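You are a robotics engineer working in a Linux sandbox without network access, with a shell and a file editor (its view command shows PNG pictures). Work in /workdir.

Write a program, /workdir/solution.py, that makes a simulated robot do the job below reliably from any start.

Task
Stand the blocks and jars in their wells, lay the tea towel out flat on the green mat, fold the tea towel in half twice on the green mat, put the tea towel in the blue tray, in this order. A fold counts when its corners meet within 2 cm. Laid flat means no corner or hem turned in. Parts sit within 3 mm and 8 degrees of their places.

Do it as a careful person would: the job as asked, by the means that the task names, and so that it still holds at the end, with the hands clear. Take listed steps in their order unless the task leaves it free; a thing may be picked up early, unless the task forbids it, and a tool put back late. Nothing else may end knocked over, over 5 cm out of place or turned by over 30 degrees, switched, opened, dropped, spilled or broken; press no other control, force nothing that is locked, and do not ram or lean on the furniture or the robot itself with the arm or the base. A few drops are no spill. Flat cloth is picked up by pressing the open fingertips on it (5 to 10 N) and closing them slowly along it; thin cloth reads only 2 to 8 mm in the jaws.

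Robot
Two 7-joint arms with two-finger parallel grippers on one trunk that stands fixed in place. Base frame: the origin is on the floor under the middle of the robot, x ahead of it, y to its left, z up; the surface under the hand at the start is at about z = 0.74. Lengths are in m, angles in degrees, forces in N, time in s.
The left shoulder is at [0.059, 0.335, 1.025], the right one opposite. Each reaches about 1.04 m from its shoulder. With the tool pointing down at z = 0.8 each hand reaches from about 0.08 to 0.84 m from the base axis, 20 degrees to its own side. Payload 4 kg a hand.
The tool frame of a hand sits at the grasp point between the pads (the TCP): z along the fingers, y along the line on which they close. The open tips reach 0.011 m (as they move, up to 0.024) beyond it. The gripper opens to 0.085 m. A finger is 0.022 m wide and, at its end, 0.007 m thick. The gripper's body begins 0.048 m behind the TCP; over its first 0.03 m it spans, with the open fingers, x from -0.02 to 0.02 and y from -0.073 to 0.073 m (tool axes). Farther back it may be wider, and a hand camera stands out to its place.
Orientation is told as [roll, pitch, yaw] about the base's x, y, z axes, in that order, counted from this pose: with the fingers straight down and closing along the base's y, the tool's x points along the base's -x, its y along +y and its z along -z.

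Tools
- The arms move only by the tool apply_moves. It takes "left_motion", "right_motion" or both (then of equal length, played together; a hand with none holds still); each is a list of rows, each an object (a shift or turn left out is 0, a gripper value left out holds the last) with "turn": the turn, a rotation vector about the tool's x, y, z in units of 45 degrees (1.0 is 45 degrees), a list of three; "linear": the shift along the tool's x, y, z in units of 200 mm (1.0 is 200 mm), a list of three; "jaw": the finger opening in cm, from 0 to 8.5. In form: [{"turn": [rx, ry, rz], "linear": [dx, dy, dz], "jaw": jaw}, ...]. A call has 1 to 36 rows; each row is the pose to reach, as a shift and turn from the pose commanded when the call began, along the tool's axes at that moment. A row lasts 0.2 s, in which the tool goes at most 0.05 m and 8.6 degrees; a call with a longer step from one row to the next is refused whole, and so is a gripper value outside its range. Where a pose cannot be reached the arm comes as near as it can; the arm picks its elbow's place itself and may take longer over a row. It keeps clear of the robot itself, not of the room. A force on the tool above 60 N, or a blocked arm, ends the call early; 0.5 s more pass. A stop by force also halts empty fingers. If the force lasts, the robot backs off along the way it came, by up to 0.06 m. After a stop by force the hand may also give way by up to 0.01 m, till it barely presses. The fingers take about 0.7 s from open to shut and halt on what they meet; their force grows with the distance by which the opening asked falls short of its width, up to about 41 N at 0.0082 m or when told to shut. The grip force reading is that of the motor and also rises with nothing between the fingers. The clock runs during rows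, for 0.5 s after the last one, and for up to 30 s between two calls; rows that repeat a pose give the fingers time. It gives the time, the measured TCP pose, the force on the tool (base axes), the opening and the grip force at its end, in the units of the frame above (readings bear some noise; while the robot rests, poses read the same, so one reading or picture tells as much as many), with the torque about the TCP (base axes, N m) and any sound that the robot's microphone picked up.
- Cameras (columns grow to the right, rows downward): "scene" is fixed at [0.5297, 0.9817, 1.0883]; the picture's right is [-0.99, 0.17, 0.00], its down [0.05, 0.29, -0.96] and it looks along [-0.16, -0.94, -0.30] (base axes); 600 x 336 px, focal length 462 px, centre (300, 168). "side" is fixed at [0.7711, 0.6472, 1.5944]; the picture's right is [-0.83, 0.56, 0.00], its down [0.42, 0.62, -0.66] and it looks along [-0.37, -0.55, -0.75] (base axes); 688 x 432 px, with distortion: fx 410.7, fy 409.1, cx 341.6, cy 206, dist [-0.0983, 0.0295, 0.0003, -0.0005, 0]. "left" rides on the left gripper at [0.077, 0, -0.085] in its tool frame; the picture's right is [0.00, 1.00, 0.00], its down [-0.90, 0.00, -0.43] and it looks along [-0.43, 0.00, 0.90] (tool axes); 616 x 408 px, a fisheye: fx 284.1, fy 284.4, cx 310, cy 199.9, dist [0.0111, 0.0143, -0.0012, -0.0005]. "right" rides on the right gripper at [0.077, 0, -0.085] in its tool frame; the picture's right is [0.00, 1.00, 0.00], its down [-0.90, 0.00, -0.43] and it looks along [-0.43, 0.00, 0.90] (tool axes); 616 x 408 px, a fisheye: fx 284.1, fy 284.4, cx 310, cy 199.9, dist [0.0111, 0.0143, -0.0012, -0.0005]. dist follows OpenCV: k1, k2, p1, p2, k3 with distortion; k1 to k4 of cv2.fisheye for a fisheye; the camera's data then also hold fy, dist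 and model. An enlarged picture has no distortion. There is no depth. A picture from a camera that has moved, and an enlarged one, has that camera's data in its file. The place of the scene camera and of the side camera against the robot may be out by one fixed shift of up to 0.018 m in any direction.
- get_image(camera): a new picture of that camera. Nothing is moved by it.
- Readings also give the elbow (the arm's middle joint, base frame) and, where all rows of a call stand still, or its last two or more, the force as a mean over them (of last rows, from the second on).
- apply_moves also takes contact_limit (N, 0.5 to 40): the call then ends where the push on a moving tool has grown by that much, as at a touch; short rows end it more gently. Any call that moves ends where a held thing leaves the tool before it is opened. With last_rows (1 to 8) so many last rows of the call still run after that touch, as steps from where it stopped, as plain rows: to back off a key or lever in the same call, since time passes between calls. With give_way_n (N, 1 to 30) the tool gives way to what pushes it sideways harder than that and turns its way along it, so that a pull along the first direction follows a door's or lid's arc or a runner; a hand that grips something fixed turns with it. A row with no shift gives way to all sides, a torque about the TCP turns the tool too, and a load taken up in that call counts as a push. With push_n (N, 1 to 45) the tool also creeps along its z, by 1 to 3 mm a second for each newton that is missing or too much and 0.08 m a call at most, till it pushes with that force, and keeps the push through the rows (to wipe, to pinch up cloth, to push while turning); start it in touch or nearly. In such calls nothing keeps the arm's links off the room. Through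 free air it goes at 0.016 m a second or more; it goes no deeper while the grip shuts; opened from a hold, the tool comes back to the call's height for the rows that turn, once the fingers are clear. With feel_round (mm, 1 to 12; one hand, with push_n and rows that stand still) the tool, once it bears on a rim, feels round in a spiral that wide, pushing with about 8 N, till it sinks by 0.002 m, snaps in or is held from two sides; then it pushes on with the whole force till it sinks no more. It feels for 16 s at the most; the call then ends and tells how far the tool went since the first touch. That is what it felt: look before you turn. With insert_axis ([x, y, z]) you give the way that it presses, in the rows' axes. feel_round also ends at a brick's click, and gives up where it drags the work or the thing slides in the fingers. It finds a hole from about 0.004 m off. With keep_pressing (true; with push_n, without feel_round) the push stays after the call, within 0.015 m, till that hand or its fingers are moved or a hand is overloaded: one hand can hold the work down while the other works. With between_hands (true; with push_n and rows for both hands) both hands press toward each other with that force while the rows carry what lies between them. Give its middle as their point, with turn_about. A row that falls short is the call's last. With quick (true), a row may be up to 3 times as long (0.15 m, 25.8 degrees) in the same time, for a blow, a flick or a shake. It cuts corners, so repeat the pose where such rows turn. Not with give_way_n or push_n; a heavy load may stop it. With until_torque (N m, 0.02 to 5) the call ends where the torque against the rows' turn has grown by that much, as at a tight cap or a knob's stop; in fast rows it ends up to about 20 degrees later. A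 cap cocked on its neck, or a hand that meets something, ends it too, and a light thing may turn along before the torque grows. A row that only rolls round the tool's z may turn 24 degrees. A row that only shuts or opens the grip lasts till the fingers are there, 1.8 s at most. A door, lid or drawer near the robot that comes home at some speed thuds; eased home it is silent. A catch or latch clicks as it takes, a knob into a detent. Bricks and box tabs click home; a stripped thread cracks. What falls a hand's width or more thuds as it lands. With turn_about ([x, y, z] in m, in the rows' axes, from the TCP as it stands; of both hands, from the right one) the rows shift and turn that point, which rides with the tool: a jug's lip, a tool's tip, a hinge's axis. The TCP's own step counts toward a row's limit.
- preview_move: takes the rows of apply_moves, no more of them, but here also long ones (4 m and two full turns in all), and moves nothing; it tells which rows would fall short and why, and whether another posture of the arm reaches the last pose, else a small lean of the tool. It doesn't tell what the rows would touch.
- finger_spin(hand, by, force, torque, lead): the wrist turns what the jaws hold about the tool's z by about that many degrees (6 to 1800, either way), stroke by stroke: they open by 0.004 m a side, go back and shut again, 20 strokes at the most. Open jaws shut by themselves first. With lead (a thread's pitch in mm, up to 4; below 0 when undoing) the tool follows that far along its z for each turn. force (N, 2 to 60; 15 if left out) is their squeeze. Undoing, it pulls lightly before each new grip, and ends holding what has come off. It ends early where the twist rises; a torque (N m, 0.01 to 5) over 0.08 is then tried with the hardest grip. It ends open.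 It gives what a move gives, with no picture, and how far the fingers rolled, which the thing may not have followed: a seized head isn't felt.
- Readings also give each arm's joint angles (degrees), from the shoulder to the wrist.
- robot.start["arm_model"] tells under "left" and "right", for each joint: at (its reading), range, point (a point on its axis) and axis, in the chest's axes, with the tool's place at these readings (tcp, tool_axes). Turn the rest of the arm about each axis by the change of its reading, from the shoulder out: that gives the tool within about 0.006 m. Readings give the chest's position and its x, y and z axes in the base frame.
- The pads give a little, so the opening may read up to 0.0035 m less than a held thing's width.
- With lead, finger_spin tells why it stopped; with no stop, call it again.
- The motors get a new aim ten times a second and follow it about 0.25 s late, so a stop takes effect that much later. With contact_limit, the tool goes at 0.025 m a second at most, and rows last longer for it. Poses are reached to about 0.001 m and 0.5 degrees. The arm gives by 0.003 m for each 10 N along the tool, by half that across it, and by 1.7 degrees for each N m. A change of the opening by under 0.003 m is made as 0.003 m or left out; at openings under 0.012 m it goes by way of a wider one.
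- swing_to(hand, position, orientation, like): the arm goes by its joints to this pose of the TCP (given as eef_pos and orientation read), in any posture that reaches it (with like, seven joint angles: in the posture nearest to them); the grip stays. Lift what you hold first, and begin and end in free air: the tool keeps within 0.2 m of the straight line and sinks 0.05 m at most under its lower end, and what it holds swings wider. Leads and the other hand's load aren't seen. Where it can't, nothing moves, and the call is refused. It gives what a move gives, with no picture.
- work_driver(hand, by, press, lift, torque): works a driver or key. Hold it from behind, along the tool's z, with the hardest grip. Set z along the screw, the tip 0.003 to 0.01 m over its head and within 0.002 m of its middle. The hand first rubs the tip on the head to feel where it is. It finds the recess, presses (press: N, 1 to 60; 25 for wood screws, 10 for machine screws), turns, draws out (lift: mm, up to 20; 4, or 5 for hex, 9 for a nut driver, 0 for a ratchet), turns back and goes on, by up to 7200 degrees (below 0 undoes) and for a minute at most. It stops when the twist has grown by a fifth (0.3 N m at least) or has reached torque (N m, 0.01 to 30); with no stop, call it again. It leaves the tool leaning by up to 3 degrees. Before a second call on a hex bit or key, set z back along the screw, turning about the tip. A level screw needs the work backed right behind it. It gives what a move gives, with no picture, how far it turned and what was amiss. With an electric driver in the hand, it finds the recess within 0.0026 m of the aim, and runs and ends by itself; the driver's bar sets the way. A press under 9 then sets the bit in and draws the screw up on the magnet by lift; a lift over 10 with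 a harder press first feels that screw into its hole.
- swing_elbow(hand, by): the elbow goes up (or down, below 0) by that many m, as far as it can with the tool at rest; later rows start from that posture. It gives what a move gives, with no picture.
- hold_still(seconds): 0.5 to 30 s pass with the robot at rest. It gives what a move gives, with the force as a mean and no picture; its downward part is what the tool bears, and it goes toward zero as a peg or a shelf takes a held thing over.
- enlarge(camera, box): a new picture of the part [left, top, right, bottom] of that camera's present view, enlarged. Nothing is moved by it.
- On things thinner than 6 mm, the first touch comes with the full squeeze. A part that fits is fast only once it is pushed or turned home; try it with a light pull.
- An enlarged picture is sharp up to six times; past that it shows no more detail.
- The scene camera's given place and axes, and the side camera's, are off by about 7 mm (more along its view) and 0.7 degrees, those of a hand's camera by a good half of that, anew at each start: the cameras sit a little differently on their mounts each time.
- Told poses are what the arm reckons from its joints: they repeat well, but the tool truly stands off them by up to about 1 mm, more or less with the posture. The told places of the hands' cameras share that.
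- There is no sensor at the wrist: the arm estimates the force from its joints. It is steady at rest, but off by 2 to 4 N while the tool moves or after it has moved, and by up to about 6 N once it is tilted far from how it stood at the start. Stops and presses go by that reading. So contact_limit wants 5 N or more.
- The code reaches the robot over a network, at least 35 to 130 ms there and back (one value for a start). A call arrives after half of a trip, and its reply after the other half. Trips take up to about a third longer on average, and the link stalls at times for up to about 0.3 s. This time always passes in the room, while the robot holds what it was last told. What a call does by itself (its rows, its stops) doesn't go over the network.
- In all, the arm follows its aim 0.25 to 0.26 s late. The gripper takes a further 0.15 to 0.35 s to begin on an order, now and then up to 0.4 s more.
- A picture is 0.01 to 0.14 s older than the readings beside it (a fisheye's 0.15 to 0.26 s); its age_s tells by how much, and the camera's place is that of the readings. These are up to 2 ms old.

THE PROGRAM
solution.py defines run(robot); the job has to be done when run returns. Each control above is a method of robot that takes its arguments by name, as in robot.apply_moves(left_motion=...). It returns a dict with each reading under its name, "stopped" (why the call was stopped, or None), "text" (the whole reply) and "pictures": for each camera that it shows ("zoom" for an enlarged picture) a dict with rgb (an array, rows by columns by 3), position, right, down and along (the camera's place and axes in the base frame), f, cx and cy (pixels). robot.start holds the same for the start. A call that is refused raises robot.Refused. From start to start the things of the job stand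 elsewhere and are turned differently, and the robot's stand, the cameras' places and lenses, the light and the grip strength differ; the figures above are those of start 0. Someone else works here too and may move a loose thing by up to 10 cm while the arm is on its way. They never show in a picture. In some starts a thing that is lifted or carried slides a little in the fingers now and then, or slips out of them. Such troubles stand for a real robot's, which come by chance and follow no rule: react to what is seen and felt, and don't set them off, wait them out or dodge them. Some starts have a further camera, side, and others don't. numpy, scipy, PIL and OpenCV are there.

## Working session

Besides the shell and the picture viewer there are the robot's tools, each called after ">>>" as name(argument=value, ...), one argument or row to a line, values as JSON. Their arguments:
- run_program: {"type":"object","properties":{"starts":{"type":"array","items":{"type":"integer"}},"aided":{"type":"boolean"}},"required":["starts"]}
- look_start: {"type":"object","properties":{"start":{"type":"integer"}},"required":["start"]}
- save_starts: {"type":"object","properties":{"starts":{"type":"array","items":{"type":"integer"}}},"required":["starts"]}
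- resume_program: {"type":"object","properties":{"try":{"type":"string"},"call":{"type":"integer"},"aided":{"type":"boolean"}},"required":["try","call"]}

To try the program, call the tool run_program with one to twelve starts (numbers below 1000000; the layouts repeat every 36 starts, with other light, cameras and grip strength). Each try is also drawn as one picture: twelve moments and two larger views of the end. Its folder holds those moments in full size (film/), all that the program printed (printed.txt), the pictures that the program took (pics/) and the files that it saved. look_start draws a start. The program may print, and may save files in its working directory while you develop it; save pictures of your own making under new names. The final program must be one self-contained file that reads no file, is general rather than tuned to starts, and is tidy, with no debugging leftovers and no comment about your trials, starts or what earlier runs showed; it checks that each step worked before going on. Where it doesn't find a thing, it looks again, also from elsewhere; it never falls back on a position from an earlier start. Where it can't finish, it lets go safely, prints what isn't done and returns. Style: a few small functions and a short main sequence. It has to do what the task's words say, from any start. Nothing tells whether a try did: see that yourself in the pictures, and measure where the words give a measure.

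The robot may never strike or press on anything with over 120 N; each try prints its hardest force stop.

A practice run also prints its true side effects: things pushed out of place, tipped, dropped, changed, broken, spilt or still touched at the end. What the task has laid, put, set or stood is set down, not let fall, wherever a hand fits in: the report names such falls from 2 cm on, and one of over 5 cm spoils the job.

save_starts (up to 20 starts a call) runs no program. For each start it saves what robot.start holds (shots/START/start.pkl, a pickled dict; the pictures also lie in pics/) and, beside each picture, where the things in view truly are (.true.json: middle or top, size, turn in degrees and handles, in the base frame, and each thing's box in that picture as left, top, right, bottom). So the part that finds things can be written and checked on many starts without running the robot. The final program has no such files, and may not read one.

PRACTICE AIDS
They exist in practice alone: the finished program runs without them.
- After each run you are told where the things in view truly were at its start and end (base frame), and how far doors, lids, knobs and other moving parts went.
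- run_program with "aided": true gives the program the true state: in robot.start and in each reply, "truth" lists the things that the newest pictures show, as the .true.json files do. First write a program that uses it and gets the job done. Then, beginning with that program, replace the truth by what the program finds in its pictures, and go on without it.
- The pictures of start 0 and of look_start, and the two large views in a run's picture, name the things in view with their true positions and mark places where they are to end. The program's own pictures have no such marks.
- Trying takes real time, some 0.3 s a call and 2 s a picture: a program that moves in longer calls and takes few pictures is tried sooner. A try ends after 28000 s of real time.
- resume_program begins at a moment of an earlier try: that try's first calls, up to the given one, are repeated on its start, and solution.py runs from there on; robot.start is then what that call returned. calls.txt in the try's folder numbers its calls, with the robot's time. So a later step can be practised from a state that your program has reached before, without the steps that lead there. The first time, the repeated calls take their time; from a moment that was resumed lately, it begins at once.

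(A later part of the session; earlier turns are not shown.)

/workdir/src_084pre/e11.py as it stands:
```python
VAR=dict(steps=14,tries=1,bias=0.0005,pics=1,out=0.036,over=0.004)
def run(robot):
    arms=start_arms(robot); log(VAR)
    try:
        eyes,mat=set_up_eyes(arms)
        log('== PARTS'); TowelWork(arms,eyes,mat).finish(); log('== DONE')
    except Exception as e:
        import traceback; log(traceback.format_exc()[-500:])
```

```bash
cd /workdir && sed -n 286,575p src/towel.py
```

```text
def stroke(middle, outward, yaw, layers):
    """One finger pins the cloth while the other sweeps away from it, over whatever is turned back."""
    return Pinch(middle, outward, yaw, -0.007 * outward, 0.014, lean=2 * outward, level=TABLE_Z + 0.002 * layers)


def corner_pinch(tip):
    """One finger pins the hem while the other sweeps the corner up against it."""
    middle = tip.place + (PINCH / 2 + 0.006) * tip.hem + 0.011 * tip.side
    return Pinch(middle, tip.hem, shift=tip.hem * PINCH / 2, hem=tip.hem)


def tip_pinch(place, inward):
    return Pinch(place + (PINCH / 2 + 0.006) * inward, inward, hem=inward)


def count_since(done, ends, *steps):
    """How many of the given steps have been done since the last one that is among `ends`."""
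    return sum(step in steps for step in takewhile(lambda step: step not in ends, reversed(done)))


class TowelWork:
    def __init__(self, arms, eyes, mat):
        self.arms, self.eyes, self.mat = arms, eyes, mat
        self.tray = self.find_tray()
        self.bed = Frame(mat.place(0, np.clip(self.tray_edge + 0.015 + TOWEL_LONG / 2, 0, 0.036)), mat.turn)
        self.square, self.wiped, self.led = {}, None, None

    @property
    def tray_edge(self):
        """How far to the left of the mat's middle the tray reaches."""
        return max(self.mat.local(self.tray.place(end * TRAY_SIZE[0] / 2, TRAY_SIZE[1] / 2))[1] for end in (1, -1))

    def find_tray(self):
        park(self.arms, "left")
        for ahead, left in ((-0.06, -0.40), (-0.06, -0.52), (-0.06, -0.28), (0.08, -0.40), (-0.18, -0.40)):
            spot = self.mat.place(ahead, left)
            tray = tray_in(self.eyes["right"].look(at(spot, TRAY_TOP), -180, 0.38, 40), spot)
            if tray:
                return tray
        raise Trouble("the blue tray was not found")

    def gap_to_tray(self, place):
        return (np.abs(self.tray.local(place)) - TRAY_SIZE / 2).max()

    def look(self, hand, spot, z=TABLE_Z + 0.002):
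        towel = Towel(self.eyes[hand].look(at(spot, TABLE_Z), self.mat.turn - 180, 0.40, 38, 11), self.mat, spot, z)
        dbg_towel(self, towel)
        return towel

    def survey(self):
        """Sees the whole towel, wherever on the table it lies."""
        def look(spot):
            hand = "right" if self.gap_to_tray(spot) < 0.03 else "left"
            park(self.arms, OTHER[hand])
            return self.look(hand, spot)

        for spot in (self.mat.middle, self.tray.middle, self.mat.place(0.25), self.mat.place(0, 0.15)):
            try:
                towel = look(spot)
                return look(towel.middle) if towel.is_cut_off else towel
            except Trouble:
                continue
        raise Trouble("the towel was not found")

    def touch_pose(self, hand, pinch):
        """The pose in which the fingertips just meet the cloth, clear of the tray's rim."""
        yaw = easy_yaw(hand, pinch.middle, heading(pinch.way) + 90, near=pinch.yaw)
        gap = min(self.gap_to_tray(pinch.middle + end * (pinch.width / 2 + 0.008) * pinch.way) for end in (1, -1))
        point = at(pinch.middle + self.tray.left * max(0.012 - gap, 0), pinch.level)
        if self.gap_to_tray(pinch.middle) < 0:
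            point = at(pinch.middle, TRAY_FLOOR + 0.008)
        pose = Pose(point + (tip_reach(pinch.width) + 0.0005) * UP, yaw, pinch.lean, pinch.width)
        pose = reachable(hand, pose, left_of(pinch.way))
        sideways = pose.lean - (pose.lean @ pinch.way) * pinch.way
        rise = 0.0001 * np.linalg.norm(pose.lean) + 0.0005 * abs(pose.lean @ pinch.way)
        return pose.moved(at(0.0002 * sideways - 0.02 * pose.axes[:2, 2], rise))

    def is_clear_of_rim(self, pose, pinch):
        gaps = [self.gap_to_tray(pose.pos[:2] + end * (pinch.width / 2 + 0.008) * pinch.way) for end in (1, -1)]
        return min(gaps) > 0.008 or max(gaps) < -0.025

    def can_reach(self, pinches):
        poses = {hand: self.touch_pose(hand, pinch) for hand, pinch in pinches.items()}
        return all(arm_margin(hand, pose) > -4 and self.is_clear_of_rim(pose, pinches[hand]) for hand, pose in poses.items())

    def touch_down(self, pinches):
        poses = {hand: self.touch_pose(hand, pinch) for hand, pinch in pinches.items()}
        if not all(self.is_clear_of_rim(pose, pinches[hand]) for hand, pose in poses.items()):
            raise Trouble("the tray's rim is in the way")
        for hand in sorted(poses, key=lambda hand: hand != "left"):
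            if pinches[hand].hem is not None:
                self.square[hand] = poses[hand].yaw - wrap(heading(pinches[hand].hem) - heading(-SIDE[hand] * self.mat.left))
            self.arms.travel(hand, reachable(hand, poses[hand].moved(0.06 * UP)))
        self.arms.go({hand: pose.moved(0.01 * UP) for hand, pose in poses.items()})
        self.arms.move(poses, step=0.005)

    def work_fingers(self, pinches, shares, push):
        """Closes or spreads the fingertips along the cloth; a share is the opening as a part of the pinch's width."""
        def row(pose, pinch, share):
            done = shares[0] - share
            return pose.moved(at(pinch.shift * done, 0), jaw=pinch.width * share, lean=pose.lean + pinch.way * pinch.tilt * done)

        return self.arms.play({hand: [row(self.arms.pose(hand), pinch, share) for share in shares]
                               for hand, pinch in pinches.items()}, push_n=push)

    def pinch(self, pinches, steps=3):
        self.touch_down(pinches)
        share = 1.0
        for _ in range(3):
            if not self.work_fingers(pinches, (share, share, *np.linspace(share, 0, steps + 1), 0), 7):
                break
            share = min(max(self.arms.width(hand) / pinch.width for hand, pinch in pinches.items()), 1.0)
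        if max(self.arms.width(hand) for hand in pinches) > 0.004:
            self.arms.rest()
        for hand in pinches:
            self.bite_again(hand)
        self.check_hold(pinches)

    def bite_again(self, hand):
        """A fold that props the jaws open leaves the other layers loose, so the jaws ease and shut till it gives."""
        for _ in range(3):
            pose, width = self.arms.pose(hand), self.arms.width(hand)
            if width < VAR['jam']:
                return
            self.arms.play({hand: [replace(pose, jaw=jaw) for jaw in (*[width + 0.011] * 3, 0, 0, 0)]}, push_n=7)
            self.arms.rest()
            log('chew', hand, width * 1000, self.arms.width(hand) * 1000)

    def sweep(self, strokes, spread):
        self.touch_down(strokes)
        self.work_fingers(strokes, (1, 1, 1, *np.linspace(1, spread, int(3 * spread))), 7)
        self.rise(0.06, strokes)

    def check_hold(self, hands):
        for hand in hands:
            if self.arms.width(hand) < 0.0009:
                raise Trouble(f"the {hand} hand has no cloth")

    def rise(self, height, hands=HANDS):
        self.arms.go({hand: reachable(hand, self.arms.pose(hand).moved(height * UP)) for hand in hands}, step=0.03)

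    def release(self, hands=HANDS):
        self.arms.set_jaws({hand: 0.035 for hand in hands})
        self.rise(0.06, hands)

    def carry(self, middles, line, span=None, step=0.03, lean=np.zeros(2)):
        """Takes both hands through the middle points, on `line` (from right to left); `span` also squares them up."""
        poses = {hand: self.arms.pose(hand) for hand in HANDS}
        between = poses["left"].pos - poses["right"].pos
        half = at(line, 0) * (span or min(np.linalg.norm(between), 0.42)) / 2
        yaws = self.square if span else {hand: pose.yaw + wrap(heading(line) - heading(between))
                                         for hand, pose in poses.items()}
        self.arms.go({hand: [reachable(hand, Pose(middle + SIDE[hand] * half, yaws[hand], lean)) for middle in middles]
                      for hand in HANDS}, step=step)
        self.check_hold(HANDS)

    def stretch(self, line, most, slack):
        """Moves the hands apart till the cloth between them is taut, and back by `slack`."""
        def apart(by):
            return {hand: self.arms.pose(hand).moved(at(line, 0) * SIDE[hand] * by / 2) for hand in HANDS}

        self.arms.move(apart(most), step=0.004, contact_limit=5)
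        log('taut', float(np.linalg.norm(self.arms.pose('left').pos-self.arms.pose('right').pos)))
        self.arms.move(apart(-slack))

    def drape(self, end, way, line, hang, travel, span=None, lean=np.zeros(2), lead=0.03):
        """Lets what hangs from both hands trail onto the table, the hands going along `way` to `end`."""
        start, top = end - way * travel, TABLE_Z + hang + 0.025
        here = (self.arms.pose("left").pos + self.arms.pose("right").pos) / 2
        self.carry(np.linspace(at((here[:2] + 2 * start) / 3, top + 0.02), at(start, top), 3), line, span, lean=lean)
        if span:
            self.stretch(line, 0.48 - span, 0.01)
        else:
            self.arms.rest()
        slope = np.linspace(at(start + way * lead, top - 0.03), at(end - way * 0.03, TOUCH_Z + 0.028), 6)
        self.carry([*slope, at(end, TOUCH_Z + 0.009)], line, step=0.02, lean=lean)

    def trail(self, hand, hang):
        """Hangs the towel from one hand, at most `hang` long, and trails it onto the mat toward that hand's side."""
        ahead = np.clip(0.47 - self.mat.middle[0], -0.07, 0.05)

        def stations(*places):
            return {hand: [reachable(hand, Pose(at(self.bed.place(ahead, SIDE[hand] * left), TABLE_Z + hang + rise), self.square[hand]))
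                           for left, rise in places]}

        self.rise(0.1, [hand])
        self.arms.go(stations((-0.12, -0.2), (-0.12, -0.08), (-0.12, 0.04)), step=0.035)
        self.arms.rest(1.0)
        self.arms.go(stations((-0.07, -0.01), (0.06, -0.11), (0.20, -0.21)), step=0.022)
        self.check_hold([hand])

    def take_tail(self, hand):
        """Takes the end of the towel that trails from the other hand."""
        towel = self.look(hand, self.mat.place(self.mat.local(self.arms.pose(OTHER[hand]).pos[:2])[0], SIDE[hand] * 0.08))
        tail = towel.rim[np.argmax(SIDE[hand] * towel.rim @ self.mat.left)]
        if SIDE[hand] * self.bed.local(tail)[1] < -0.08:
            raise Trouble("the towel does not hang out")
        tips = [tip for tip in towel.corners if np.linalg.norm(tip.place - tail) < 0.03]
        if tips and -SIDE[hand] * tips[0].hem @ self.mat.left > 0.3:
            self.pinch({hand: corner_pinch(tips[0])})
        else:
            nearby = towel.mask & (np.linalg.norm(towel.top.xy - tail, axis=2) < 0.06)
            self.pinch({hand: tip_pinch(tail, unit(towel.top.xy[nearby].mean(0) - tail))})
        self.rise(0.12, [hand])

    def holds_on(self, towel, tips):
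        """For each tip within reach, the best first: the hand, its pinch and the side of the hem that the cloth is on."""
        holds = []
        for tip in [*tips, *(Tip(towel.middle, way, way, 0.0) for way in (self.mat.left, -self.mat.left))]:
            if tip.is_corner:
                hand = "left" if tip.hem @ self.mat.left < 0 else "right"
                side = np.sign(left_of(tip.hem) @ tip.side) * SIDE[hand]
                holds.append((9 + tip.likeness + 0.1 * side, hand, corner_pinch(tip), side, True))
            hand = "left" if self.bed.local(tip.place)[1] > 0 else "right"
            merit = np.linalg.norm(tip.place - towel.middle) + 0.05 * tip.likeness
            holds.append((merit, hand, tip_pinch(tip.place, unit(tip.hem + tip.side)), -1, False))
        holds = [hold for _, *hold in sorted(holds, key=lambda hold: -hold[0])]
        return [hold for hold in holds if self.can_reach({hold[0]: hold[1]})] or holds

    def pull_out(self, hand, pinch, side, is_corner):
        """Draws the towel out between a tip and the end that hangs lowest from it, and lays it down so.

        From a corner that is the diagonal, and if the corner's long hem comes to lie on top, that is taken next."""
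        way = side * self.mat.ahead
        park(self.arms, OTHER[hand])
        self.pinch({hand: pinch})
        self.trail(hand, 0.51 if is_corner else 0.45)
        self.take_tail(OTHER[hand])
        end = self.bed.place(max(0.2, 0.7 - self.mat.middle[0]) if side > 0 else -0.14)
        self.drape(end, way, self.mat.left, 0.25, 0.36, 0.36 if is_corner else 0.28)
        self.release([OTHER[hand]])
        spot = end - 0.16 * way - SIDE[hand] * 0.05 * self.mat.left
        ear = self.look(OTHER[hand], spot).ear(self.arms.pose(hand).pos[:2], -way) if is_corner else None
        if ear:
            self.pinch({OTHER[hand]: corner_pinch(ear)})
            self.lay_out(-way)
            self.smooth_corners()
        else:
            self.release([hand])

    def lay_out(self, way):
        """Lays the towel on the mat by the long hem that the hands hold, that hem leading along `way`."""
        self.led = way
        self.rise(0.08)
        away = way @ self.mat.ahead > 0
        end = self.bed.middle + way * (TOWEL_SHORT / 2 + (0.012 if away else -0.008))
        room = end[0] - 0.21 if away else 0.86 - end[0]
        end = end + way * max(0.41 - room, 0)
        self.drape(end, way, self.mat.left, 0.335, np.clip(room, 0.41, 0.46), 0.29)

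    def smooth_corners(self):
        """Lets go of the hem's corners with the fingertips pressed on them, and strokes them out sideways."""
        wipe = [(0, 0), (0, 0), (0.5, 0), (1, 0), *((1, shift) for shift in np.linspace(0, 0.03, 6))]
        self.arms.play({hand: [self.arms.pose(hand).moved(at(SIDE[hand] * self.mat.left * shift, 0), jaw=PINCH * share)
                               for share, shift in wipe] for hand in HANDS}, push_n=4)
        self.rise(0.06)

    def lay_by_hem(self, left, right, turn_over=False):
        """Lifts the towel by a long hem and lays it anew. Turning it over leaves that hem loosely folded back."""
        self.pinch({"left": corner_pinch(left), "right": corner_pinch(right)})
        outward = self.mat.ahead * np.sign(left_of(left.place - right.place) @ (left.side + right.side))
        self.lay_out(-outward if turn_over else outward)
        if turn_over:
            self.release()
        else:
            self.smooth_corners()

    def wipe(self, towel, hem):
        """Sweeps open what is turned in at a hem's worst spot."""
        edge = towel.nearest(hem.worst)
        outward = unit(hem.worst - edge)
        along = left_of(outward)
        hand = "left" if self.bed.local(hem.worst)[1] > 0 else "right"
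        park(self.arms, OTHER[hand])
        self.wiped = edge + 0.005 * outward
        start = edge - (min(hem.fault, 0.042) + 0.024) * outward + 0.015 * (unit(towel.middle - edge) @ along) * along
        self.sweep({hand: stroke(start, outward, -180, 1)}, 6)

    def shifts_for(self, hem):
        """How both ends of a hem have to go, sideways and outward, to lie taut in their places on the mat."""
        way = self.mat.ahead * np.sign(hem.outward @ self.mat.ahead)
        goal = self.bed.middle + way * max(TOWEL_SHORT / 2 - 0.003, *((tip.place - self.bed.middle) @ way + 0.003 for tip in hem.ends))
        return [goal + SIDE[hand] * self.mat.left * (TOWEL_LONG / 2 + 0.003) - tip.place for hand, tip in zip(HANDS, hem.ends)]

    def slide(self, hem):
        """Presses on both ends of a hem and draws it taut and to its place; the rest of the towel follows."""
        self.touch_down({hand: Pinch(tip.place + 0.034 * tip.hem + 0.014 * tip.side, tip.hem, width=0.04)
                         for hand, tip in zip(HANDS, hem.ends)})
        shifts = self.shifts_for(hem)
        rows = min(2 + int(max(map(np.linalg.norm, shifts)) / 0.006), 30)
```

```bash
cd /workdir && cat src/core.py src/e11.py src/e17.py src/main.py; cat bx.sh dg.sh; cat /tmp/f4.py
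```

```text
"""Seat the printing blocks and ink jars, then flatten the tea towel, fold it twice and put it in the tray."""
from dataclasses import dataclass, field, replace
from itertools import product, takewhile

import cv2
import numpy as np
from scipy import ndimage
from scipy.optimize import least_squares
from scipy.spatial.distance import pdist
from scipy.spatial.transform import Rotation

HANDS = ("left", "right")
SIDE = {"left": 1, "right": -1}
OTHER = {"left": "right", "right": "left"}
SHOULDER = {"left": np.array([0.06, 0.33, 1.025]), "right": np.array([0.06, -0.33, 1.025])}
UPPER_ARM, FOREARM, HAND_LENGTH = 0.4208, 0.3143, 0.3095
FINGERS_DOWN = np.diag([-1.0, 1.0, -1.0])
UP = np.array([0.0, 0.0, 1.0])
TABLE_Z = 0.74
FREE_Z = 0.90
WIDE = 0.085


class Trouble(Exception):
    """A step did not work out."""


# ---------------------------------------------------------------- geometry

def unit(v):
    return np.asarray(v, float) / max(np.linalg.norm(v), 1e-12)


def heading(v):
    return float(np.degrees(np.arctan2(v[1], v[0])))


def direction(degrees):
    return np.array([np.cos(np.radians(degrees)), np.sin(np.radians(degrees))])


def left_of(v):
    return np.array([-v[1], v[0]])


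def at(xy, z):
    return np.array([xy[0], xy[1], z])


def wrap(angle, period=360.0):
    return (angle + period / 2) % period - period / 2


def turn(rotation_vector):
    return Rotation.from_rotvec(rotation_vector).as_matrix()


def about_z(degrees):
    return turn(UP * np.radians(degrees))


def leaning(lean):
    """The turn that swings the downward direction toward `lean` (x, y), by its length in degrees."""
    return turn(np.radians([lean[1], -lean[0], 0.0]))


def lean_of(downward):
    return unit(downward[:2]) * np.degrees(np.arccos(np.clip(-unit(downward)[2], -1, 1)))


# ---------------------------------------------------------------- the arms

@dataclass
class Pose:
    """A tool pose. The yaw is not wrapped, so a move between two poses winds the wrist the intended way."""
    pos: np.ndarray
    yaw: float
    lean: np.ndarray = field(default_factory=lambda: np.zeros(2))
    jaw: float = None

    @property
    def axes(self):
        return leaning(self.lean) @ about_z(self.yaw) @ FINGERS_DOWN

    def moved(self, shift, **changes):
        return replace(self, pos=self.pos + shift, **changes)

    def toward(self, other, share):
        return Pose(self.pos + (other.pos - self.pos) * share, self.yaw + (other.yaw - self.yaw) * share,
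                    self.lean + (other.lean - self.lean) * share, other.jaw)


def pose_from(pos, axes, near_yaw):
    lean = lean_of(axes[:, 2])
    yaw = heading((leaning(lean).T @ axes @ FINGERS_DOWN)[:, 0])
    return Pose(np.array(pos, float), near_yaw + wrap(yaw - near_yaw), lean)


def easy_yaw(hand, pos, yaw, period=180.0, near=None):
    """Of the yaws equal to `yaw` modulo `period`, one well inside the wrist's range (the nearest to `near`)."""
    middle = heading(np.asarray(pos)[:2] - SHOULDER[hand][:2]) - 180
    options = middle + wrap(yaw - middle, period) + period * np.arange(-6, 7)
    options = options[np.abs(options - middle) <= max(150, period / 2)]
    return float(options[np.argmin(np.abs(options - (middle if near is None else near)))])


def posture(hand, pose):
    """The wrist's distance from the shoulder and rough joint angles for a pose, with the elbow up."""
    to_wrist = pose.pos - HAND_LENGTH * pose.axes[:, 2] - SHOULDER[hand]
    span, azimuth = np.linalg.norm(to_wrist), heading(to_wrist)
    shoulder_angle, wrist_angle = (np.degrees(np.arccos(np.clip((a * a + span * span - b * b) / (2 * a * span), -1, 1)))
                                   for a, b in ((UPPER_ARM, FOREARM), (FOREARM, UPPER_ARM)))
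    upper_arm = np.degrees(np.arccos(to_wrist[2] / span)) - shoulder_angle
    elbow = shoulder_angle + wrist_angle
    forearm = at(direction(azimuth) * np.sin(np.radians(upper_arm + elbow)), np.cos(np.radians(upper_arm + elbow)))
    wrist = np.degrees(np.arccos(np.clip(forearm @ pose.axes[:, 2], -1, 1)))
    return span, [-SIDE[hand] * azimuth, upper_arm, 0.0, elbow, 0.0, wrist, SIDE[hand] * (azimuth - 180 - pose.yaw)]


def arm_margin(hand, pose):
    """How far, roughly in degrees, the joints stay from their awkward ends; below 0 the pose is out of easy reach."""
    span, joints = posture(hand, pose)
    return min((0.712 - span) * 400, (span - 0.262) * 400, joints[1] - 6, 112 - joints[5])


def reachable(hand, pose, way=None):
    """The pose, with the fingers leaning as far as its reach needs: along `way`, or else in line with the shoulder."""
    way = unit((pose.pos - SHOULDER[hand])[:2] if way is None else way)
    options = (replace(pose, lean=pose.lean + way * extra) for extra in sorted(range(-50, 62), key=abs))
    return max(options, key=lambda option: min(arm_margin(hand, option), 0))


def tip_reach(opening):
    """How far the fingertips reach beyond the tool's point."""
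    return 0.025 - 0.014 * (opening / WIDE) ** 2.6


def hand_boxes(pose, opening):
    """The corners of boxes round the two pads, the two fingers, the gripper's body and its camera."""
    tip, half = tip_reach(opening), opening / 2
    spans = [((-0.0115, 0.0115), (side * half, side * (half + 0.008)), (tip - 0.04, tip)) for side in (1, -1)]
    spans += [((-0.013, 0.013), (side * half, side * (half + 0.022)), (tip - 0.07, tip - 0.022)) for side in (1, -1)]
    spans += [((-0.035, 0.035), (-0.06, 0.06), (-0.16, -0.05)), ((0.05, 0.105), (-0.03, 0.03), (-0.13, -0.07))]
    return np.array([list(product(*span)) for span in spans]) @ pose.axes.T + pose.pos


class Arms:
    """The robot with its latest readings, driven by poses in the base frame."""

    def __init__(self, robot):
        self.robot = robot
        self.reading = robot.start
        self.yaw = {hand: 0.0 for hand in HANDS}

    def pose(self, hand):
        axes = Rotation.from_euler("xyz", self.reading[hand + "_orientation"], degrees=True).as_matrix()
        return pose_from(self.reading[hand + "_eef_pos"], axes @ FINGERS_DOWN, self.yaw[hand])

    def width(self, hand):
        return self.reading[hand + "_width"]

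    def force(self, hand):
        return np.array(self.reading[hand + "_ft_force"])

    def rest(self, seconds=0.5):
        self.reading = self.robot.hold_still(seconds=seconds)

    def play(self, paths, **options):
        """Runs one call of rows through the given poses; tells why it was stopped, if it was."""
        motions = {}
        for hand, path in paths.items():
            start = self.pose(hand)
            motions[hand + "_motion"] = [self.row(start, pose) for pose in path]
        try:
            self.reading = self.robot.apply_moves(**motions, **options)
        except self.robot.Refused as refusal:
            raise Trouble(f"a move was refused ({refusal})")
        for hand, path in paths.items():
            self.yaw[hand] = min(path, key=lambda pose: np.linalg.norm(pose.axes - self.pose(hand).axes)).yaw
        return self.reading["stopped"]

    @staticmethod
    def row(start, pose):
        row = {"linear": (start.axes.T @ (pose.pos - start.pos) / 0.2).tolist(),
               "turn": (Rotation.from_matrix(start.axes.T @ pose.axes).as_rotvec() / (np.pi / 4)).tolist()}
        if pose.jaw is not None:
            row["jaw"] = float(np.clip(pose.jaw, 0, WIDE) * 100)
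        return row

    def move(self, goals, step=0.045, **options):
        """Takes each hand through its poses in step with the other; tells why it was stopped, if it was."""
        legs = {hand: [self.pose(hand)] + (goal if isinstance(goal, list) else [goal]) for hand, goal in goals.items()}
        paths = {hand: [] for hand in legs}
        for i in range(1, max(map(len, legs.values()))):
            ends = {hand: (leg[min(i, len(leg)) - 1], leg[min(i, len(leg) - 1)]) for hand, leg in legs.items()}
            count = max(self.rows_between(a, b, step) for a, b in ends.values())
            for hand, (a, b) in ends.items():
                paths[hand] += [a.toward(b, (k + 1) / count) for k in range(count)]
        total = len(next(iter(paths.values())))
        size = int(np.ceil(total / np.ceil(total / 36)))
        for first in range(0, total, size):
            part = {hand: path[first:first + size] for hand, path in paths.items()}
            stopped = self.play(part, **options)
            if stopped:
                return stopped
            if any(self.rows_between(self.pose(hand), path[-1], 0.012, 4.0) > 1 for hand, path in part.items()):
                return "fell short"
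        return None

    @staticmethod
    def rows_between(a, b, step, degrees=8.2):
        angle = np.hypot(b.yaw - a.yaw, np.linalg.norm(b.lean - a.lean))
        stretch = 1 + 0.3 * np.sin(np.radians(max(np.linalg.norm(a.lean), np.linalg.norm(b.lean)) / 2))
        return max(1, int(np.ceil(np.linalg.norm(b.pos - a.pos) / step)), int(np.ceil(angle * stretch / degrees)))

    def go(self, goals, **options):
        """A move that has to arrive."""
        stopped = self.move(goals, **options)
        if stopped == "fell short" or (stopped and "left the tool" in stopped and all(self.width(hand) > 0.03 for hand in goals)):
            last = {hand: goal[-1] if isinstance(goal, list) else goal for hand, goal in goals.items()}
            stopped = self.move(last, **options)
        if stopped:
            raise Trouble(f"the arm did not arrive ({stopped})")

    def swing(self, hand, pose):
        """Takes a hand through free air to a pose, joint by joint, and leaves its elbow up."""
        angles = Rotation.from_matrix(pose.axes @ FINGERS_DOWN).as_euler("xyz", degrees=True)
        try:
            self.reading = self.robot.swing_to(hand=hand, position=pose.pos.tolist(), orientation=angles.tolist(),
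                                               like=[float(angle) for angle in posture(hand, pose)[1]])
        except self.robot.Refused:
            return self.go({hand: pose})
        self.yaw[hand] = pose.yaw
        if self.reading["stopped"]:
            raise Trouble(f"the arm did not arrive ({self.reading['stopped']})")

    def travel(self, hand, pose):
        """Takes a hand up, across in free air and down to a pose."""
        here = self.pose(hand)
        if here.pos[2] < FREE_Z - 0.01:
            self.go({hand: reachable(hand, replace(here, pos=at(here.pos, FREE_Z)))})
        self.swing(hand, reachable(hand, replace(pose, pos=at(pose.pos, max(pose.pos[2], FREE_Z)))))
        if pose.pos[2] < FREE_Z or (pose.jaw is not None and abs(pose.jaw - self.width(hand)) > 0.003):
            self.go({hand: pose})

    def set_jaws(self, widths):
        self.play({hand: [replace(self.pose(hand), jaw=width)] * 2 for hand, width in widths.items()})
VAR=dict(steps=20,tries=1,bias=0.0005,pics=1,out=0.036,over=0.004,jam=0.0095,w1=0.043)
def run(robot):
    arms=start_arms(robot); log(VAR)
    try:
        eyes,mat=set_up_eyes(arms)
        log('== PARTS'); TowelWork(arms,eyes,mat).finish(); log('== DONE')
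    except Exception as e:
        import traceback; log(traceback.format_exc()[-500:])
VAR=dict(steps=12,tries=1,bias=0,pics=1,out=0.036,over=0.003)
def corners(w):
    for _ in range(2):
        for t in w.arms.robot.last.get('truth',[]):
            if t['name']=='tea towel': return np.array(t['own_corners'])
        w.arms.robot.get_image(camera='scene')
def hang(w,width,steps,dF,dN,inset=0.015,lean=0):
    c=corners(w)[:,:2]; pairs=sorted([(0,1),(3,2)],key=lambda p:-c[list(p),0].mean()); P={}
    for hand,p,d,s in zip(HANDS,pairs,(dF,dN),(1,-1)):
        a,b=sorted(p,key=lambda j:-c[j,1]); u=unit(c[a]-c[b])
        P[hand]=Pinch((c[a]+c[b])/2+d/1000*u+s*inset*left_of(u),u,width=width/1000,lean=np.array([lean,0.]))
    w.pinch(P,steps); dbg_side(w,'%d %d %d %d'%(width,steps,dF,dN),w.arms.pose('right').pos,0.04)
    W=[w.arms.width(h)*1000 for h in HANDS]; w.rise(0.26); w.arms.rest(0.5); r=corners(w); out=[]
    for hand,p in zip(HANDS,pairs):
        a,b=sorted(p,key=lambda j:-c[j,1]); h=w.arms.pose(hand).pos
        out.append('dz %+.0f dx %+.0f len %.0f'%((r[b,2]-r[a,2])*1000,(r[a,0]-r[b,0])*1000,(h[2]-r[[a,b],2].mean())*1000))
    log('HANG',width,steps,dF,dN,inset,lean,'w',np.round(W,1),*out)
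PLAN={78:(48,3,7,-7),79:(40,3,7,-7),80:(33,3,7,-7),81:(48,3,4,-4,0.015,20),82:(38,3,4,-4,0.015,20)}
def run(robot):
    try:
        w=setup(robot); hang(w,*PLAN[RUN])
    except Exception as e:
        import traceback; log(traceback.format_exc()[-700:])


# ---------------------------------------------------------------- the job

def run(robot):
    arms, to_do = Arms(robot), {"the blocks and jars": "not begun", "the tea towel": "not begun"}
    try:
        eyes, mat = set_up_eyes(arms)
        for job, do in zip(list(to_do), (lambda: PartsWork(arms, eyes[HAND], mat).fill_wells(), lambda: TowelWork(arms, eyes, mat).finish())):
            try:
                do()
                del to_do[job]
            except Trouble as trouble:
                to_do[job] = trouble
        for hand in HANDS:
            park(arms, hand)
    except Trouble as trouble:
        print(f"Stopped: {trouble}.")
    print("\n".join(f"Not done: {job} ({reason})." for job, reason in to_do.items()) or "The job is done.")
cd /workdir; cat src/{core,vision,seeing,parts,towel,dev,xlib,$1}.py > solution.py; python3 /tmp/names.py solution.py | head -1
cd /workdir; date +%T; for d in runs/$1_*; do echo -n "${d: -3} "; grep '^==' $d/log.txt | cut -c4- | tr '\n' ' '; echo; grep -E '^REL checked|^REL T off|^shape|^gap|^TROUBLE|Trouble:|Error|FAILED|^skew' $d/log.txt | sed -e 's/ w [0-9. ]*$//' -e 's/^REL //' -e 's/\(\.[0-9]\)[0-9]*/\1/g' -e 's/\.0\b//g' -e 's/, / /g' | cut -c1-120 | awk '/^(shape|gap|skew)/{printf " %s",$0;next}{printf "\n   %s",$0}'; echo; grep '^tray shift' $d/log.txt | sed 's/tray shift//;s/\(\.[0-9]\)[0-9]*/\1/g' | tr '\n' ' '; echo; done | grep -v '^$'
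import re,glob,sys,numpy as np
def arr(s): return np.array(eval(s.replace(' ',',')),float)
for d in sorted(sum([glob.glob('/workdir/runs/%s_*'%r) for r in sys.argv[1:]],[])):
    L=open(d+'/log.txt').read().split('\n'); c0=None
    for i,l in enumerate(L):
        if l.startswith(('REL checked','REL start')): c0=arr(re.search(r'(\[\[.*?\]\])',l).group(1))+[*eval(re.search(r' at (\[[-0-9, ]*\])',l).group(1)),0]
        if l.startswith('REL pinched') and c0 is not None:
            c=arr(re.search(r'(\[\[.*?\]\])',l).group(1))+[*eval(re.search(r' at (\[[-0-9, ]*\])',l).group(1)),0]
            far=sorted(np.argsort(-c0[:,0])[:2],key=lambda k:c0[k,2]+c0[3-k,2])
            mv=[x for x in L[i-6:i] if ' mv ' in x]; b=[x.split()[1:] for x in L[i:i+10] if x.startswith('behind')]
            H=[arr(m)*1000 for m in re.findall(r' [lr] (\[.*?\])',mv[-1])]; O=re.findall(r' [lr] \[.*?\] (\[.*?\])',mv[-1]); F=re.findall(r'F(\[.*?\]) w(\S+) g(\S+)',mv[-1])
            print(d[-12:].replace('_start',' '),'x%d u%+3d z0 %s'%(c0[far[0],0],c0[far[0],0]-c0[far[1],0],(c0[far,2]-c0[:,2].min()).astype(int)),'pinched rel hand',*[(c[k]-at).astype(int) for k in far for at in [np.r_[H[0][:2],c[:,2].min()]]],'z',H[0][2],O[0],*F[0],'|',' '.join('%s %s/%s w%.1f'%(x[0][0],x[2],x[1],float(x[3])*1000) for x in b))
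```

```bash
cd /workdir && cat src/dev.py | cut -c1-220 | head -100; grep -n "^def \|^class " src/xlib.py
```

```text
# ======== dev only
import time, pickle, os, sys
def log(*a):
    with open('log.txt','a') as f: print(*[np.round(x,4).tolist() if isinstance(x,np.ndarray) else (round(x,4) if isinstance(x,float) else x) for x in a], file=f)
class Spy:
    def __init__(s, robot): s._r=robot; s.start=robot.start; s.Refused=robot.Refused; s.n=0
    def __getattr__(s, name):
        def f(**kw):
            t=time.time(); s.n+=1
            try: out=getattr(s._r,name)(**kw)
            except s.Refused as e:
                log('#',s.n,name,'REFUSED',e); raise
            extra=[l[:150] for l in out['text'].split('\n') if 'short' in l or 'sound' in l or 'felt' in l]
            hs=[h for h in HANDS if h+'_motion' in kw or kw.get('hand')==h]
            st=' | '.join('%s %s %s F%s w%.4f g%.0f e%s'%(h[0],out[h+'_eef_pos'],out[h+'_orientation'],out[h+'_ft_force'],out[h+'_width'],out[h+'_grip_force'],np.round(out[h+'_elbow'],2).tolist()) for h in hs).replace(',
            log('#',s.n,name if name!='apply_moves' else 'mv','%.0fs'%(time.time()-t),out.get('time_s') or '',st,(out.get('stopped') or '')[:70],extra or '')
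            s.last=out
            return out
        return f
def start_arms(robot):
    a=Arms(Spy(robot))
    if 'left_eef_pos' not in robot.start or robot.start['time_s']>0:
        a.rest()
        for h,s in (('left',-1),('right',1)):
            az=heading(a.pose(h).pos[:2]-SHOULDER[h][:2]); a.yaw[h]=az-180+s*(-1)*0+ (a.reading[h+'_joint angles'][6]*s)
    return a
def truth_towel(a, cam='side'):
    o=a.robot.get_image(camera=cam)
    t=[t for t in o['truth'] if t['name']=='tea towel'][0]
    log('TOWEL',t['own_corners'],t['lies_open'],t['top_z']); return np.array(t['own_corners'])
def dbg_truth(w, tag=''):
    if 'truth' not in w.arms.robot.start: return
    o=w.arms.robot.get_image(camera='side' if 'side' in w.arms.robot.start['pictures'] else 'scene')
    for t in o.get('truth',[]):
        if t['name']=='tea towel': log('TOWEL',tag,str((np.array(t['own_corners'])*1000).round().astype(int).tolist()).replace(', ',' '),t['lies_open'],t['top_z'])
def draw_towel(t):
    im=np.clip(t.top.rgb,0,255).astype(np.uint8)[...,::-1].copy(); px=lambda p: tuple(((p-t.top.corner)*1000).round().astype(int).tolist())
    cv2.polylines(im,[((t.rim-t.top.corner)*1000).round().astype(np.int32)],True,(255,0,255),1)
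    for k in t.tips:
        cv2.circle(im,px(k.place),6,(0,0,255) if k.is_corner else (255,0,0),2); cv2.line(im,px(k.place),px(k.place+0.03*k.hem),(0,255,255),1)
    for a,b in filter(None,[t.long_hem(t.tips)]): cv2.line(im,px(a.place),px(b.place),(255,255,0),1)
    return im.transpose(1,0,2)[::-1,::-1][20:-10,50:-80].copy()
def dbg_towel(w,t):
    n=w.arms.robot.n; cv2.imwrite('t%03d.jpg'%n,draw_towel(t))
    log('SEE',n,'area %.2f'%(t.area/TOWEL_LONG/TOWEL_SHORT),'tips',[round(float(k.likeness),2) for k in t.tips],'motifs',len(t.motifs),'hems',[(round(h.fault*1000),round(h.length*1000)) for h in t.spread_hems()],'cut' if
    for x in w.arms.robot.last.get('truth',[]):
        if x['name']=='tea towel':
            c=np.array(x['own_corners'])*1000; d=lambda i,j:int(np.linalg.norm(c[i]-c[j]))
            log('TOWEL',str(c.round().astype(int).tolist()).replace(', ',' '),x['lies_open'],x['top_z'],'| 01',d(0,1),'23',d(2,3),'12',d(1,2),'30',d(3,0))
def draw_things(view,things):
    im=np.clip(view.rgb,0,255).astype(np.uint8)[...,::-1].copy(); im[view.clear<0.5]//=2
    for t in things:
        _,_,px,n=t.model.sighted(view,t.axes[None],t.place[None])
        for p,q in zip(px,n):
            d=left_of(q)*2; cv2.line(im,tuple(np.int32((p-d)*16).tolist()),tuple(np.int32((p+d)*16).tolist()),(255,0,0),1,cv2.LINE_AA,4)
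    return im
def dbg_parts(w,tag,parts,views,prior=None):
    n=w.arms.robot.n; cv2.imwrite('p%03d_%s.jpg'%(n,tag),np.hstack([cv2.resize(draw_things(v,parts),(616,616)) for v in views]))
    T=[t for t in w.arms.robot.last.get('truth',[]) if 'ink' in t['name'] or t['name'].endswith('block')]
    pickle.dump(dict(views=[({k:v for k,v in x.picture.items() if k!='rgb'},) for x in views],mount=w.eye.mount,gain=w.eye.gain,tool=w.arms.pose(HAND).__dict__,width=w.arms.width(HAND),parts=[(p.kind.name,p.axes,p.place)
    if tag=='wells': return
    if not parts: log(tag,n,'nothing')
    for p in parts:
        c=p.point([-0.0057*(p.kind.period==120)*-1,0,0.021 if p.kind.is_jar else 0.02]); s='%s %d %s tilt %.0f sc %.2f'%(tag,n,p.kind.name[:5],p.tilt,p.score(views))
        if T:
            q=min(T,key=lambda t:np.linalg.norm(t['centre']-c))
            s+=' | %s tilt %d d %s yaw %.1f'%(q['name'][:5],q['tilt'],((c-q['centre'])*1000).round(1).tolist(),wrap(heading(p.axes[:,0])-q['yaw'],30))
        if prior: A=w.arms.pose(HAND).axes; s+=' | slid %s %s'%((A.T@(p.point(UP*HEAD_HEIGHT)-prior.point(UP*HEAD_HEIGHT))*1000).round(1).tolist(),np.degrees(A.T@Rotation.from_matrix(p.axes@prior.axes.T).as_rotvec()).rou
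        log(s)
def resumed(robot, r):
    import re, glob, json
    r='/workdir/runs/'+r; L=open(r+'/log.txt').read(); cals=re.findall(r'CAL (\[.*?\]) (\[.*?\])',L); b=eval(cals[0][1]); mat=Frame(np.array(b[3:5]),b[5])
    arms=start_arms(robot); robot.start['pictures']=dict(robot.start.get('pictures') or {})
    eyes={}; Z=sorted(glob.glob(r+'/pics/*zoom.png'))
    for h,(a,b),z in zip(HANDS,cals,(Z[0],Z[8])):
        o=arms.robot.get_image(camera=h); robot.start['pictures'][h]=o['pictures'][h]
        e=eyes[h]=Eye(arms,h); e.mount=np.r_[np.radians(eval(a)),eval(b)[:3]]
        d={k:np.array(v) if isinstance(v,list) else v for k,v in json.load(open(z[:-4]+'.json')).items()}; d['rgb']=cv2.imread(z)[...,::-1].copy(); v=View(d); e.gain=MAT_COLOUR/np.median(v.rgb[green_patch(v)],0)
    if 'truth' in o: robot.start['truth']=o['truth']
    return arms,eyes,mat
RUN=int(os.path.basename(os.getcwd())[:3])
def dbg_now(self,tag):
    if 'truth' not in self.arms.robot.start: return
    for _ in range(2):
        for t in self.arms.robot.last.get('truth',[]):
            if t['name']=='tea towel': return log('NOW',tag,str((np.array(t['own_corners'])*1000).round().astype(int).tolist()).replace(', ',' '),t['top_z'],'hands',*[(self.arms.pose(h).pos*1000).round().astype(int).toli
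        self.arms.robot.get_image(camera='scene')
def dbg_spots(w,view,px):
    im=np.clip(view.rgb,0,255).astype(np.uint8)[...,::-1].copy(); im[view.clear<0.5]//=2
    for p in px: cv2.circle(im,tuple(np.int32(p).tolist()),1,(255,0,255),-1)
    cv2.imwrite('b%03d.jpg'%w.arms.robot.n,im)
def dbg_side(w,tag,spot,half=0.12):
    if not VAR.get('pics'): return
    r=w.arms.robot
    if 'sc' not in r.__dict__: r.sc=r.get_image(camera='scene')['pictures']['scene']
    P=r.sc; d=np.array(spot)-P['position']; z=d@P['along']; u=P['cx']+P['f']*(d@P['right'])/z; v=P['cy']+P['f']*(d@P['down'])/z; h=half*P['f']/z
    o=r.enlarge(camera='scene',box=[int(u-h),int(v-h*0.6),int(u+h),int(v+h*0.4)])
    im=o['pictures']['zoom']['rgb'][...,::-1].copy(); cv2.putText(im,tag,(5,25),0,0.9,(255,0,255),2); cv2.imwrite('s%03d.jpg'%r.n,im)
3:def rel(self,tag):
10:def setup(robot,run='028'):
16:def pinch2(self,pinches,steps,push):
21:def across(self,towel,spot,w,insets):
24:def lefthand(self,z=0.76): return at(self.arms.pose('left').pos[:2]+[0,0.015],z)
25:def mid(self): return (self.arms.pose('left').pos+self.arms.pose('right').pos)/2
26:def look2(self):
28:def H(self,towel,w=0.055,steps=16,push=7,insets=(0.016,0.016),lean=0):
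35:def lay(self,end,hang,lean=0):
42:def Tmid(self,towel,w=0.055,gap=0.012,steps=16,push=8,insets=(0.018,0.018)):
48:def edge2(self,towel,side,over,w,inset=0.016,tilt=0,lean=3.5):
55:def iron(self,hems,outward,back=0.045,push=4,sweep=0.06):
61:def C(self,towel,side,over,w,short=0.008,low=0.012,tilt=0,push=7):
78:def T2(self,towel,side,over,w,push=8,inset=0.02,tilt=0,lean=7):
90:def dbg_x(w,tag,half=0.1,z=0.76):
93:def dbg_rel(w,tag):
95:def dbg_tray(top,ev,tray,shift):
100:def dbg_1(w,tag):
```

```bash
cd /workdir && sed -n 262,286p src/towel.py; sed -n 3,9p src/xlib.py; sed -n 88,115p src/xlib.py; grep -n "^def \|^class " src/vision.py; cat /tmp/t_pm.py | head -30; cat lib.sh
```

```text
    middle: np.ndarray
    way: np.ndarray
    yaw: float = -180.0
    shift: np.ndarray = field(default_factory=lambda: np.zeros(2))
    width: float = PINCH
    hem: np.ndarray = None
    lean: np.ndarray = field(default_factory=lambda: np.zeros(2))
    tilt: float = 0.0
    level: float = TABLE_Z


def edge_pinch(edge, inward, yaw, width):
    """One finger pins the layers while the other, set on the mat beside their edge, pushes them all up against it."""
    return Pinch(edge + (width / 2 - EDGE_GAP) * inward, inward, yaw, inward * width / 2, width, lean=2.3 * inward, tilt=2.0)


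def pinches_on_far_edge(towel):
    middle, line = towel.frame()
    outward = -left_of(line)
    ends = {hand: towel.edge(towel.edge(middle, outward) - 0.03 * outward, SIDE[hand] * line) for hand in HANDS}
    return {hand: edge_pinch(towel.edge(ends[hand] - EDGE_INSET * SIDE[hand] * line, outward), -outward, yaw, PINCH)
            for hand, yaw in zip(HANDS, (-90, -270))}


def stroke(middle, outward, yaw, layers):
def rel(self,tag):
    for _ in range(2):
        for t in self.arms.robot.last.get('truth',[]):
            if t['name']=='tea towel':
                c=np.array(t['own_corners'])*1000; m=c.mean(0); d=np.linalg.norm(c[:,None]-c,axis=2).max()
                return log('REL',tag,str((c-[m[0],m[1],741]).round().astype(int).tolist()).replace(', ',' '),'at',m[:2].round().astype(int).tolist(),'spread %.0f'%d,'w',*[round(self.arms.width(h)*1000,1) for h in HANDS])
        self.arms.robot.get_image(camera='scene')
    self.rise(0.05); rel(self,'off'); dbg_side(self,'off',spot,0.1)

def dbg_x(w,tag,half=0.1,z=0.76):
    if 'truth' in w.arms.robot.start: rel(w,tag)
    dbg_side(w,tag,lefthand(w,z),half) if w.arms.pose('left').pos[2]<w.arms.pose('right').pos[2]+0.05 else dbg_side(w,tag,at(w.arms.pose('right').pos[:2]+[0,0.08],z),half*1.5)
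def dbg_rel(w,tag):
    if 'truth' in w.arms.robot.start: rel(w,tag)
def dbg_tray(top,ev,tray,shift):
    im=np.clip(top.rgb,0,255).astype(np.uint8)[...,::-1].copy(); e=cv2.cvtColor(np.uint8(127+100*ev),cv2.COLOR_GRAY2BGR)
    for I in (im,e):
        cv2.polylines(I,[np.int32([(tray.place(a*TRAY_SIZE[0]/2,b*TRAY_SIZE[1]/2)+shift-top.corner)*1000 for a,b in ((1,1),(1,-1),(-1,-1),(-1,1))])],True,(255,0,255),1)
    log('tray shift',shift*1000); cv2.imwrite('y%d.jpg'%len([f for f in os.listdir('.') if f[0]=='y']),np.hstack([I.transpose(1,0,2)[::-1,::-1] for I in (im,e)]))
def dbg_1(w,tag):
    if 'truth' not in w.arms.robot.start: return
    if tag=='hang': w.arms.rest(0.5)
    P=[w.arms.pose(h).pos for h in HANDS]
    for _ in range(2):
        T=[t for t in w.arms.robot.last.get('truth',[]) if t['name']=='tea towel']
        if T: break
        w.arms.robot.get_image(camera='scene')
    if T:
        c=np.array(T[0]['own_corners']); out=[]
        if tag=='pinched': w.pairs=[sorted(p,key=lambda j:-c[j,1]) for p in sorted([(0,1),(3,2)],key=lambda p:-c[list(p),0].mean())]
        for p,(a,b),h in zip(P,w.pairs,HANDS): out.append('%s %s w%.1f g%.0f'%(*[str(((c[k]-p)*1000).round().astype(int).tolist()).replace(', ',' ') for k in (a,b)],w.arms.width(h)*1000,w.arms.reading[h+'_grip_force']))
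        log('F1',tag,' | '.join(out))
    if tag=='pinched':
        for p in P: dbg_side(w,tag,p-[0,0,0.005],0.05)
    if tag=='hang': dbg_side(w,tag,mid(w)-[0,0,0.16],0.27)
10:def sample(image, pixels):
18:def softened(errors, scale):
23:def tints(rgb):
29:def largest(mask):
34:def opened(mask, size):
39:def outline(mask):
44:def doubled(vectors):
50:class View:
106:def green_patch(view):
112:def mat_border(view):
126:def fit_mount(views, mat, doubt):
148:class TopView:
166:class Frame:
186:class Eye:
243:def park(arms, hand):
248:def set_up_eyes(arms):
exec(open('/tmp/t_gap.py').read().split("if __name__")[0])
for st,ns in ((237,(191,213,87,67)),(218,(64,101,192,260)),(230,(87,230,287)),(236,(188,258))):
    L,mat,E,Z=run_views('runs/083_start%d'%st)
    for n in ns:
        t=Towel(View(pic(Z[n]),*E['left']),mat,mat.middle)
        print(st,n,'%.2f'%(t.area/.456/.316),len(t.motifs),[(round(h.fault*1000),round(h.length*1000),h.outward.round(1).tolist()) for h in t.spread_hems()])
cd /workdir; cat src/core.py src/vision.py src/seeing.py $(ls src/parts.py 2>/dev/null) src/towel.py > /tmp/lib.py; echo "def log(*a): print(*a)" >> /tmp/lib.py; cat src/off.py >> /tmp/lib.py
cat >> /tmp/lib.py <<'F'
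def draw(view,things,im=None,z=1):
    im=bgr(view.rgb) if im is None else im
    im[view.clear<0.5]//=2
    im=cv2.resize(im,None,fx=z,fy=z,interpolation=cv2.INTER_CUBIC)
    for t in things:
        _,_,px,n=t.model.sighted(view,t.axes[None],t.place[None])
        for p,q in zip((px+0.5)*z-0.5,n):
            d=left_of(q)*1.5*z**0.5; cv2.line(im,tuple(np.int32((p-d)*16).tolist()),tuple(np.int32((p+d)*16).tolist()),(255,0,0),1,cv2.LINE_AA,4)
    return im
def oview(d,C): return View(d,*C,hand_boxes(pose_from(d['tool'],d['axes'],0),WIDE)[:4])
F
```

```bash
cd /workdir && python3 /tmp/f4.py 07 083 084 2>/dev/null | cut -c1-200 | head -5; ls -d runs/07[0-9]_* runs/06[0-9]_* | cut -c6-8 | uniq -c | tr '\n' ' '; python3 /tmp/f4.py 070 071 072 073 074 075 076 077 083 084 2>/dev/null | sed -e 's/pinched rel hand//' -e 's/ z .*|/ |/' | sort -t u -k2 -n | cut -c1-130
```

```text
083 224 x706 u+12 z0 [1 0] pinched rel hand [ 0 13  4] [ 4 14 15] z 766.2 [-3.5 -0.2 -89.9] [1.8 -1.2 6.6] 0.0064 21 | l 0/77 w3.6 r 0/77 w5.2
083 226 x708 u+11 z0 [0 4] pinched rel hand [1 2 7] [ 2 18  3] z 766.2 [-4.1 -0.2 -89.4] [1.6 -1.1 5.7] 0.0117 31 | l 43/77 w11.7 r 0/77 w2.4
083 226 x705 u+11 z0 [2 1] pinched rel hand [ 0  0 14] [ 0 15 11] z 766.3 [-4.0 0.0 -89.3] [0.5 -1.7 6.6] 0.0048 7 | l 0/77 w2.7 r 0/77 w8.7
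083 229 x650 u +0 z0 [0 3] pinched rel hand [ 4 13  0] [ 5 13 16] z 766.1 [-3.6 0.1 -89.8] [5.7 -1.7 8.2] 0.0119 16 | l 66/77 w11.9 r 0/77 w6.4
083 229 x645 u -1 z0 [0 2] pinched rel hand [0 8 0] [ 0 14  3] z 766.3 [-3.3 -0.1 -90.0] [4.3 -3.9 7.0] 0.0064 11 | l 0/77 w6.4 r 0/77 w6.1
      1 060       1 061       1 062       1 063       1 064      12 065       1 066       1 067       1 068       1 069       1 070       1 071       1 072      12 073       1 074       1 075       1 076       1 077       1 078       1 079 073 157 x644 u -4 z0 [0 3]  [13 26 13] [27 24  9] | l 6/77 w2.7 r 0/77 w5.9
084 254 x699 u -4 z0 [2 2]  [ 2 15 12] [ 0 11  2] | l 0/77 w3.6 r 0/77 w7.6
073 157 x660 u -3 z0 [0 2]  [19 52 11] [12 39 12] | l 0/77 w5.9 r 0/77 w10.9
073 184 x577 u -3 z0 [0 5]  [10 36 11] [13 14 40] | l 61/77 w2.3 r 0/77 w5.7
073 184 x575 u -2 z0 [0 8]  [24 39  0] [ 7 54 17] | l 0/77 w4.2 r 0/77 w6.1
073 206 x704 u -2 z0 [0 1]  [29 25  2] [21 29 20] | l 5/77 w4.1 r 0/77 w7.6
073 210 x627 u -1 z0 [0 1]  [12 49  2] [21 49 11] | l 0/77 w6.8 r 0/77 w5.5
083 229 x645 u -1 z0 [0 2]  [0 8 0] [ 0 14  3] | l 0/77 w6.4 r 0/77 w6.1
070 115 x660 u +4 z0 [0 0]  [27 50  0] [27 54 12] | 
071 115 x660 u +4 z0 [0 0]  [139  13   0] [127  19   0] | 
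072 115 x660 u +4 z0 [0 0]  [21 43  3] [23 46 16] | l 0/77 w5.6 r 0/77 w8.1
073 168 x640 u +6 z0 [4 6]  [20 23 16] [23 34 24] | l 11/77 w4.7 r 0/77 w9.1
073 183 x586 u +5 z0 [1 0]  [28 42  6] [22 46 27] | l 64/77 w11.1 r 0/77 w10.1
073 183 x588 u +5 z0 [1 0]  [28 40  1] [20 48 29] | l 61/77 w11.5 r 0/77 w6.1
073 183 x589 u +4 z0 [1 0]  [27 38 11] [25 46 24] | l 0/77 w12.4 r 0/77 w6.3
073 184 x575 u +1 z0 [1 3]  [14 32  8] [27 34 16] | l 1/77 w8.7 r 0/77 w12.2
073 196 x658 u +6 z0 [0 0]  [25 38  4] [25 45 15] | l 0/77 w4.0 r 0/77 w7.9
073 201 x758 u +6 z0 [0 1]  [23 43  2] [25 47 20] | l 5/77 w5.6 r 0/77 w4.3
073 202 x762 u +9 z0 [4 1]  [32 33  5] [20 47 25] | l 68/77 w11.9 r 0/77 w8.3
083 224 x706 u+12 z0 [1 0]  [ 0 13  4] [ 4 14 15] | l 0/77 w3.6 r 0/77 w5.2
083 226 x705 u+11 z0 [2 1]  [ 0  0 14] [ 0 15 11] | l 0/77 w2.7 r 0/77 w8.7
083 226 x708 u+11 z0 [0 4]  [1 2 7] [ 2 18  3] | l 43/77 w11.7 r 0/77 w2.4
083 229 x650 u +0 z0 [0 3]  [ 4 13  0] [ 5 13 16] | l 66/77 w11.9 r 0/77 w6.4
083 238 x757 u +2 z0 [2 3]  [0 3 0] [ 0  8 12] | l 0/77 w2.7 r 0/77 w6.1
083 238 x757 u +6 z0 [0 3]  [0 2 1] [0 2 5] | l 52/77 w2.7 r 0/77 w7.6
083 242 x708 u +3 z0 [0 0]  [0 4 0] [ 0 11  5] | l 0/77 w3.5 r 0/77 w3.5
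083 245 x718 u +8 z0 [1 3]  [ 0  4 12] [ 1  7 33] | l 0/77 w2.9 r 0/77 w4.0
083 247 x652 u +4 z0 [0 3]  [ 1 11  0] [ 1 15  5] | l 0/77 w4.8 r 0/77 w8.8
084 248 x650 u +9 z0 [0 3]  [3 5 0] [ 3  9 28] | l 0/77 w7.7 r 0/77 w3.2
084 249 x653 u +7 z0 [1 9]  [-1 12  0] [ 0  9 34] | l 0/77 w3.2 r 0/77 w6.0
084 251 x586 u +7 z0 [2 4]  [ 1  1 23] [ 1  9 33] | l 0/77 w2.8 r 0/77 w4.6
084 252 x653 u +5 z0 [0 3]  [2 7 4] [ 4 11 22] | l 0/77 w4.8 r 0/77 w7.6
084 253 x582 u +2 z0 [0 3]  [  2 204   8] [  6 209  17] | l 0/77 w8.6 r 0/77 w10.5
084 255 x584 u +2 z0 [0 6]  [ 4 13 14] [ 5 15 17] | l 0/77 w11.6 r 0/77 w6.5
084 258 x650 u +0 z0 [0 4]  [0 9 0] [ 2 11 13] | l 0/77 w8.5 r 0/77 w5.9
084 259 x652 u +4 z0 [0 1]  [  3 210   1] [  4 209   5] | l 0/77 w8.2 r 0/77 w5.9
```

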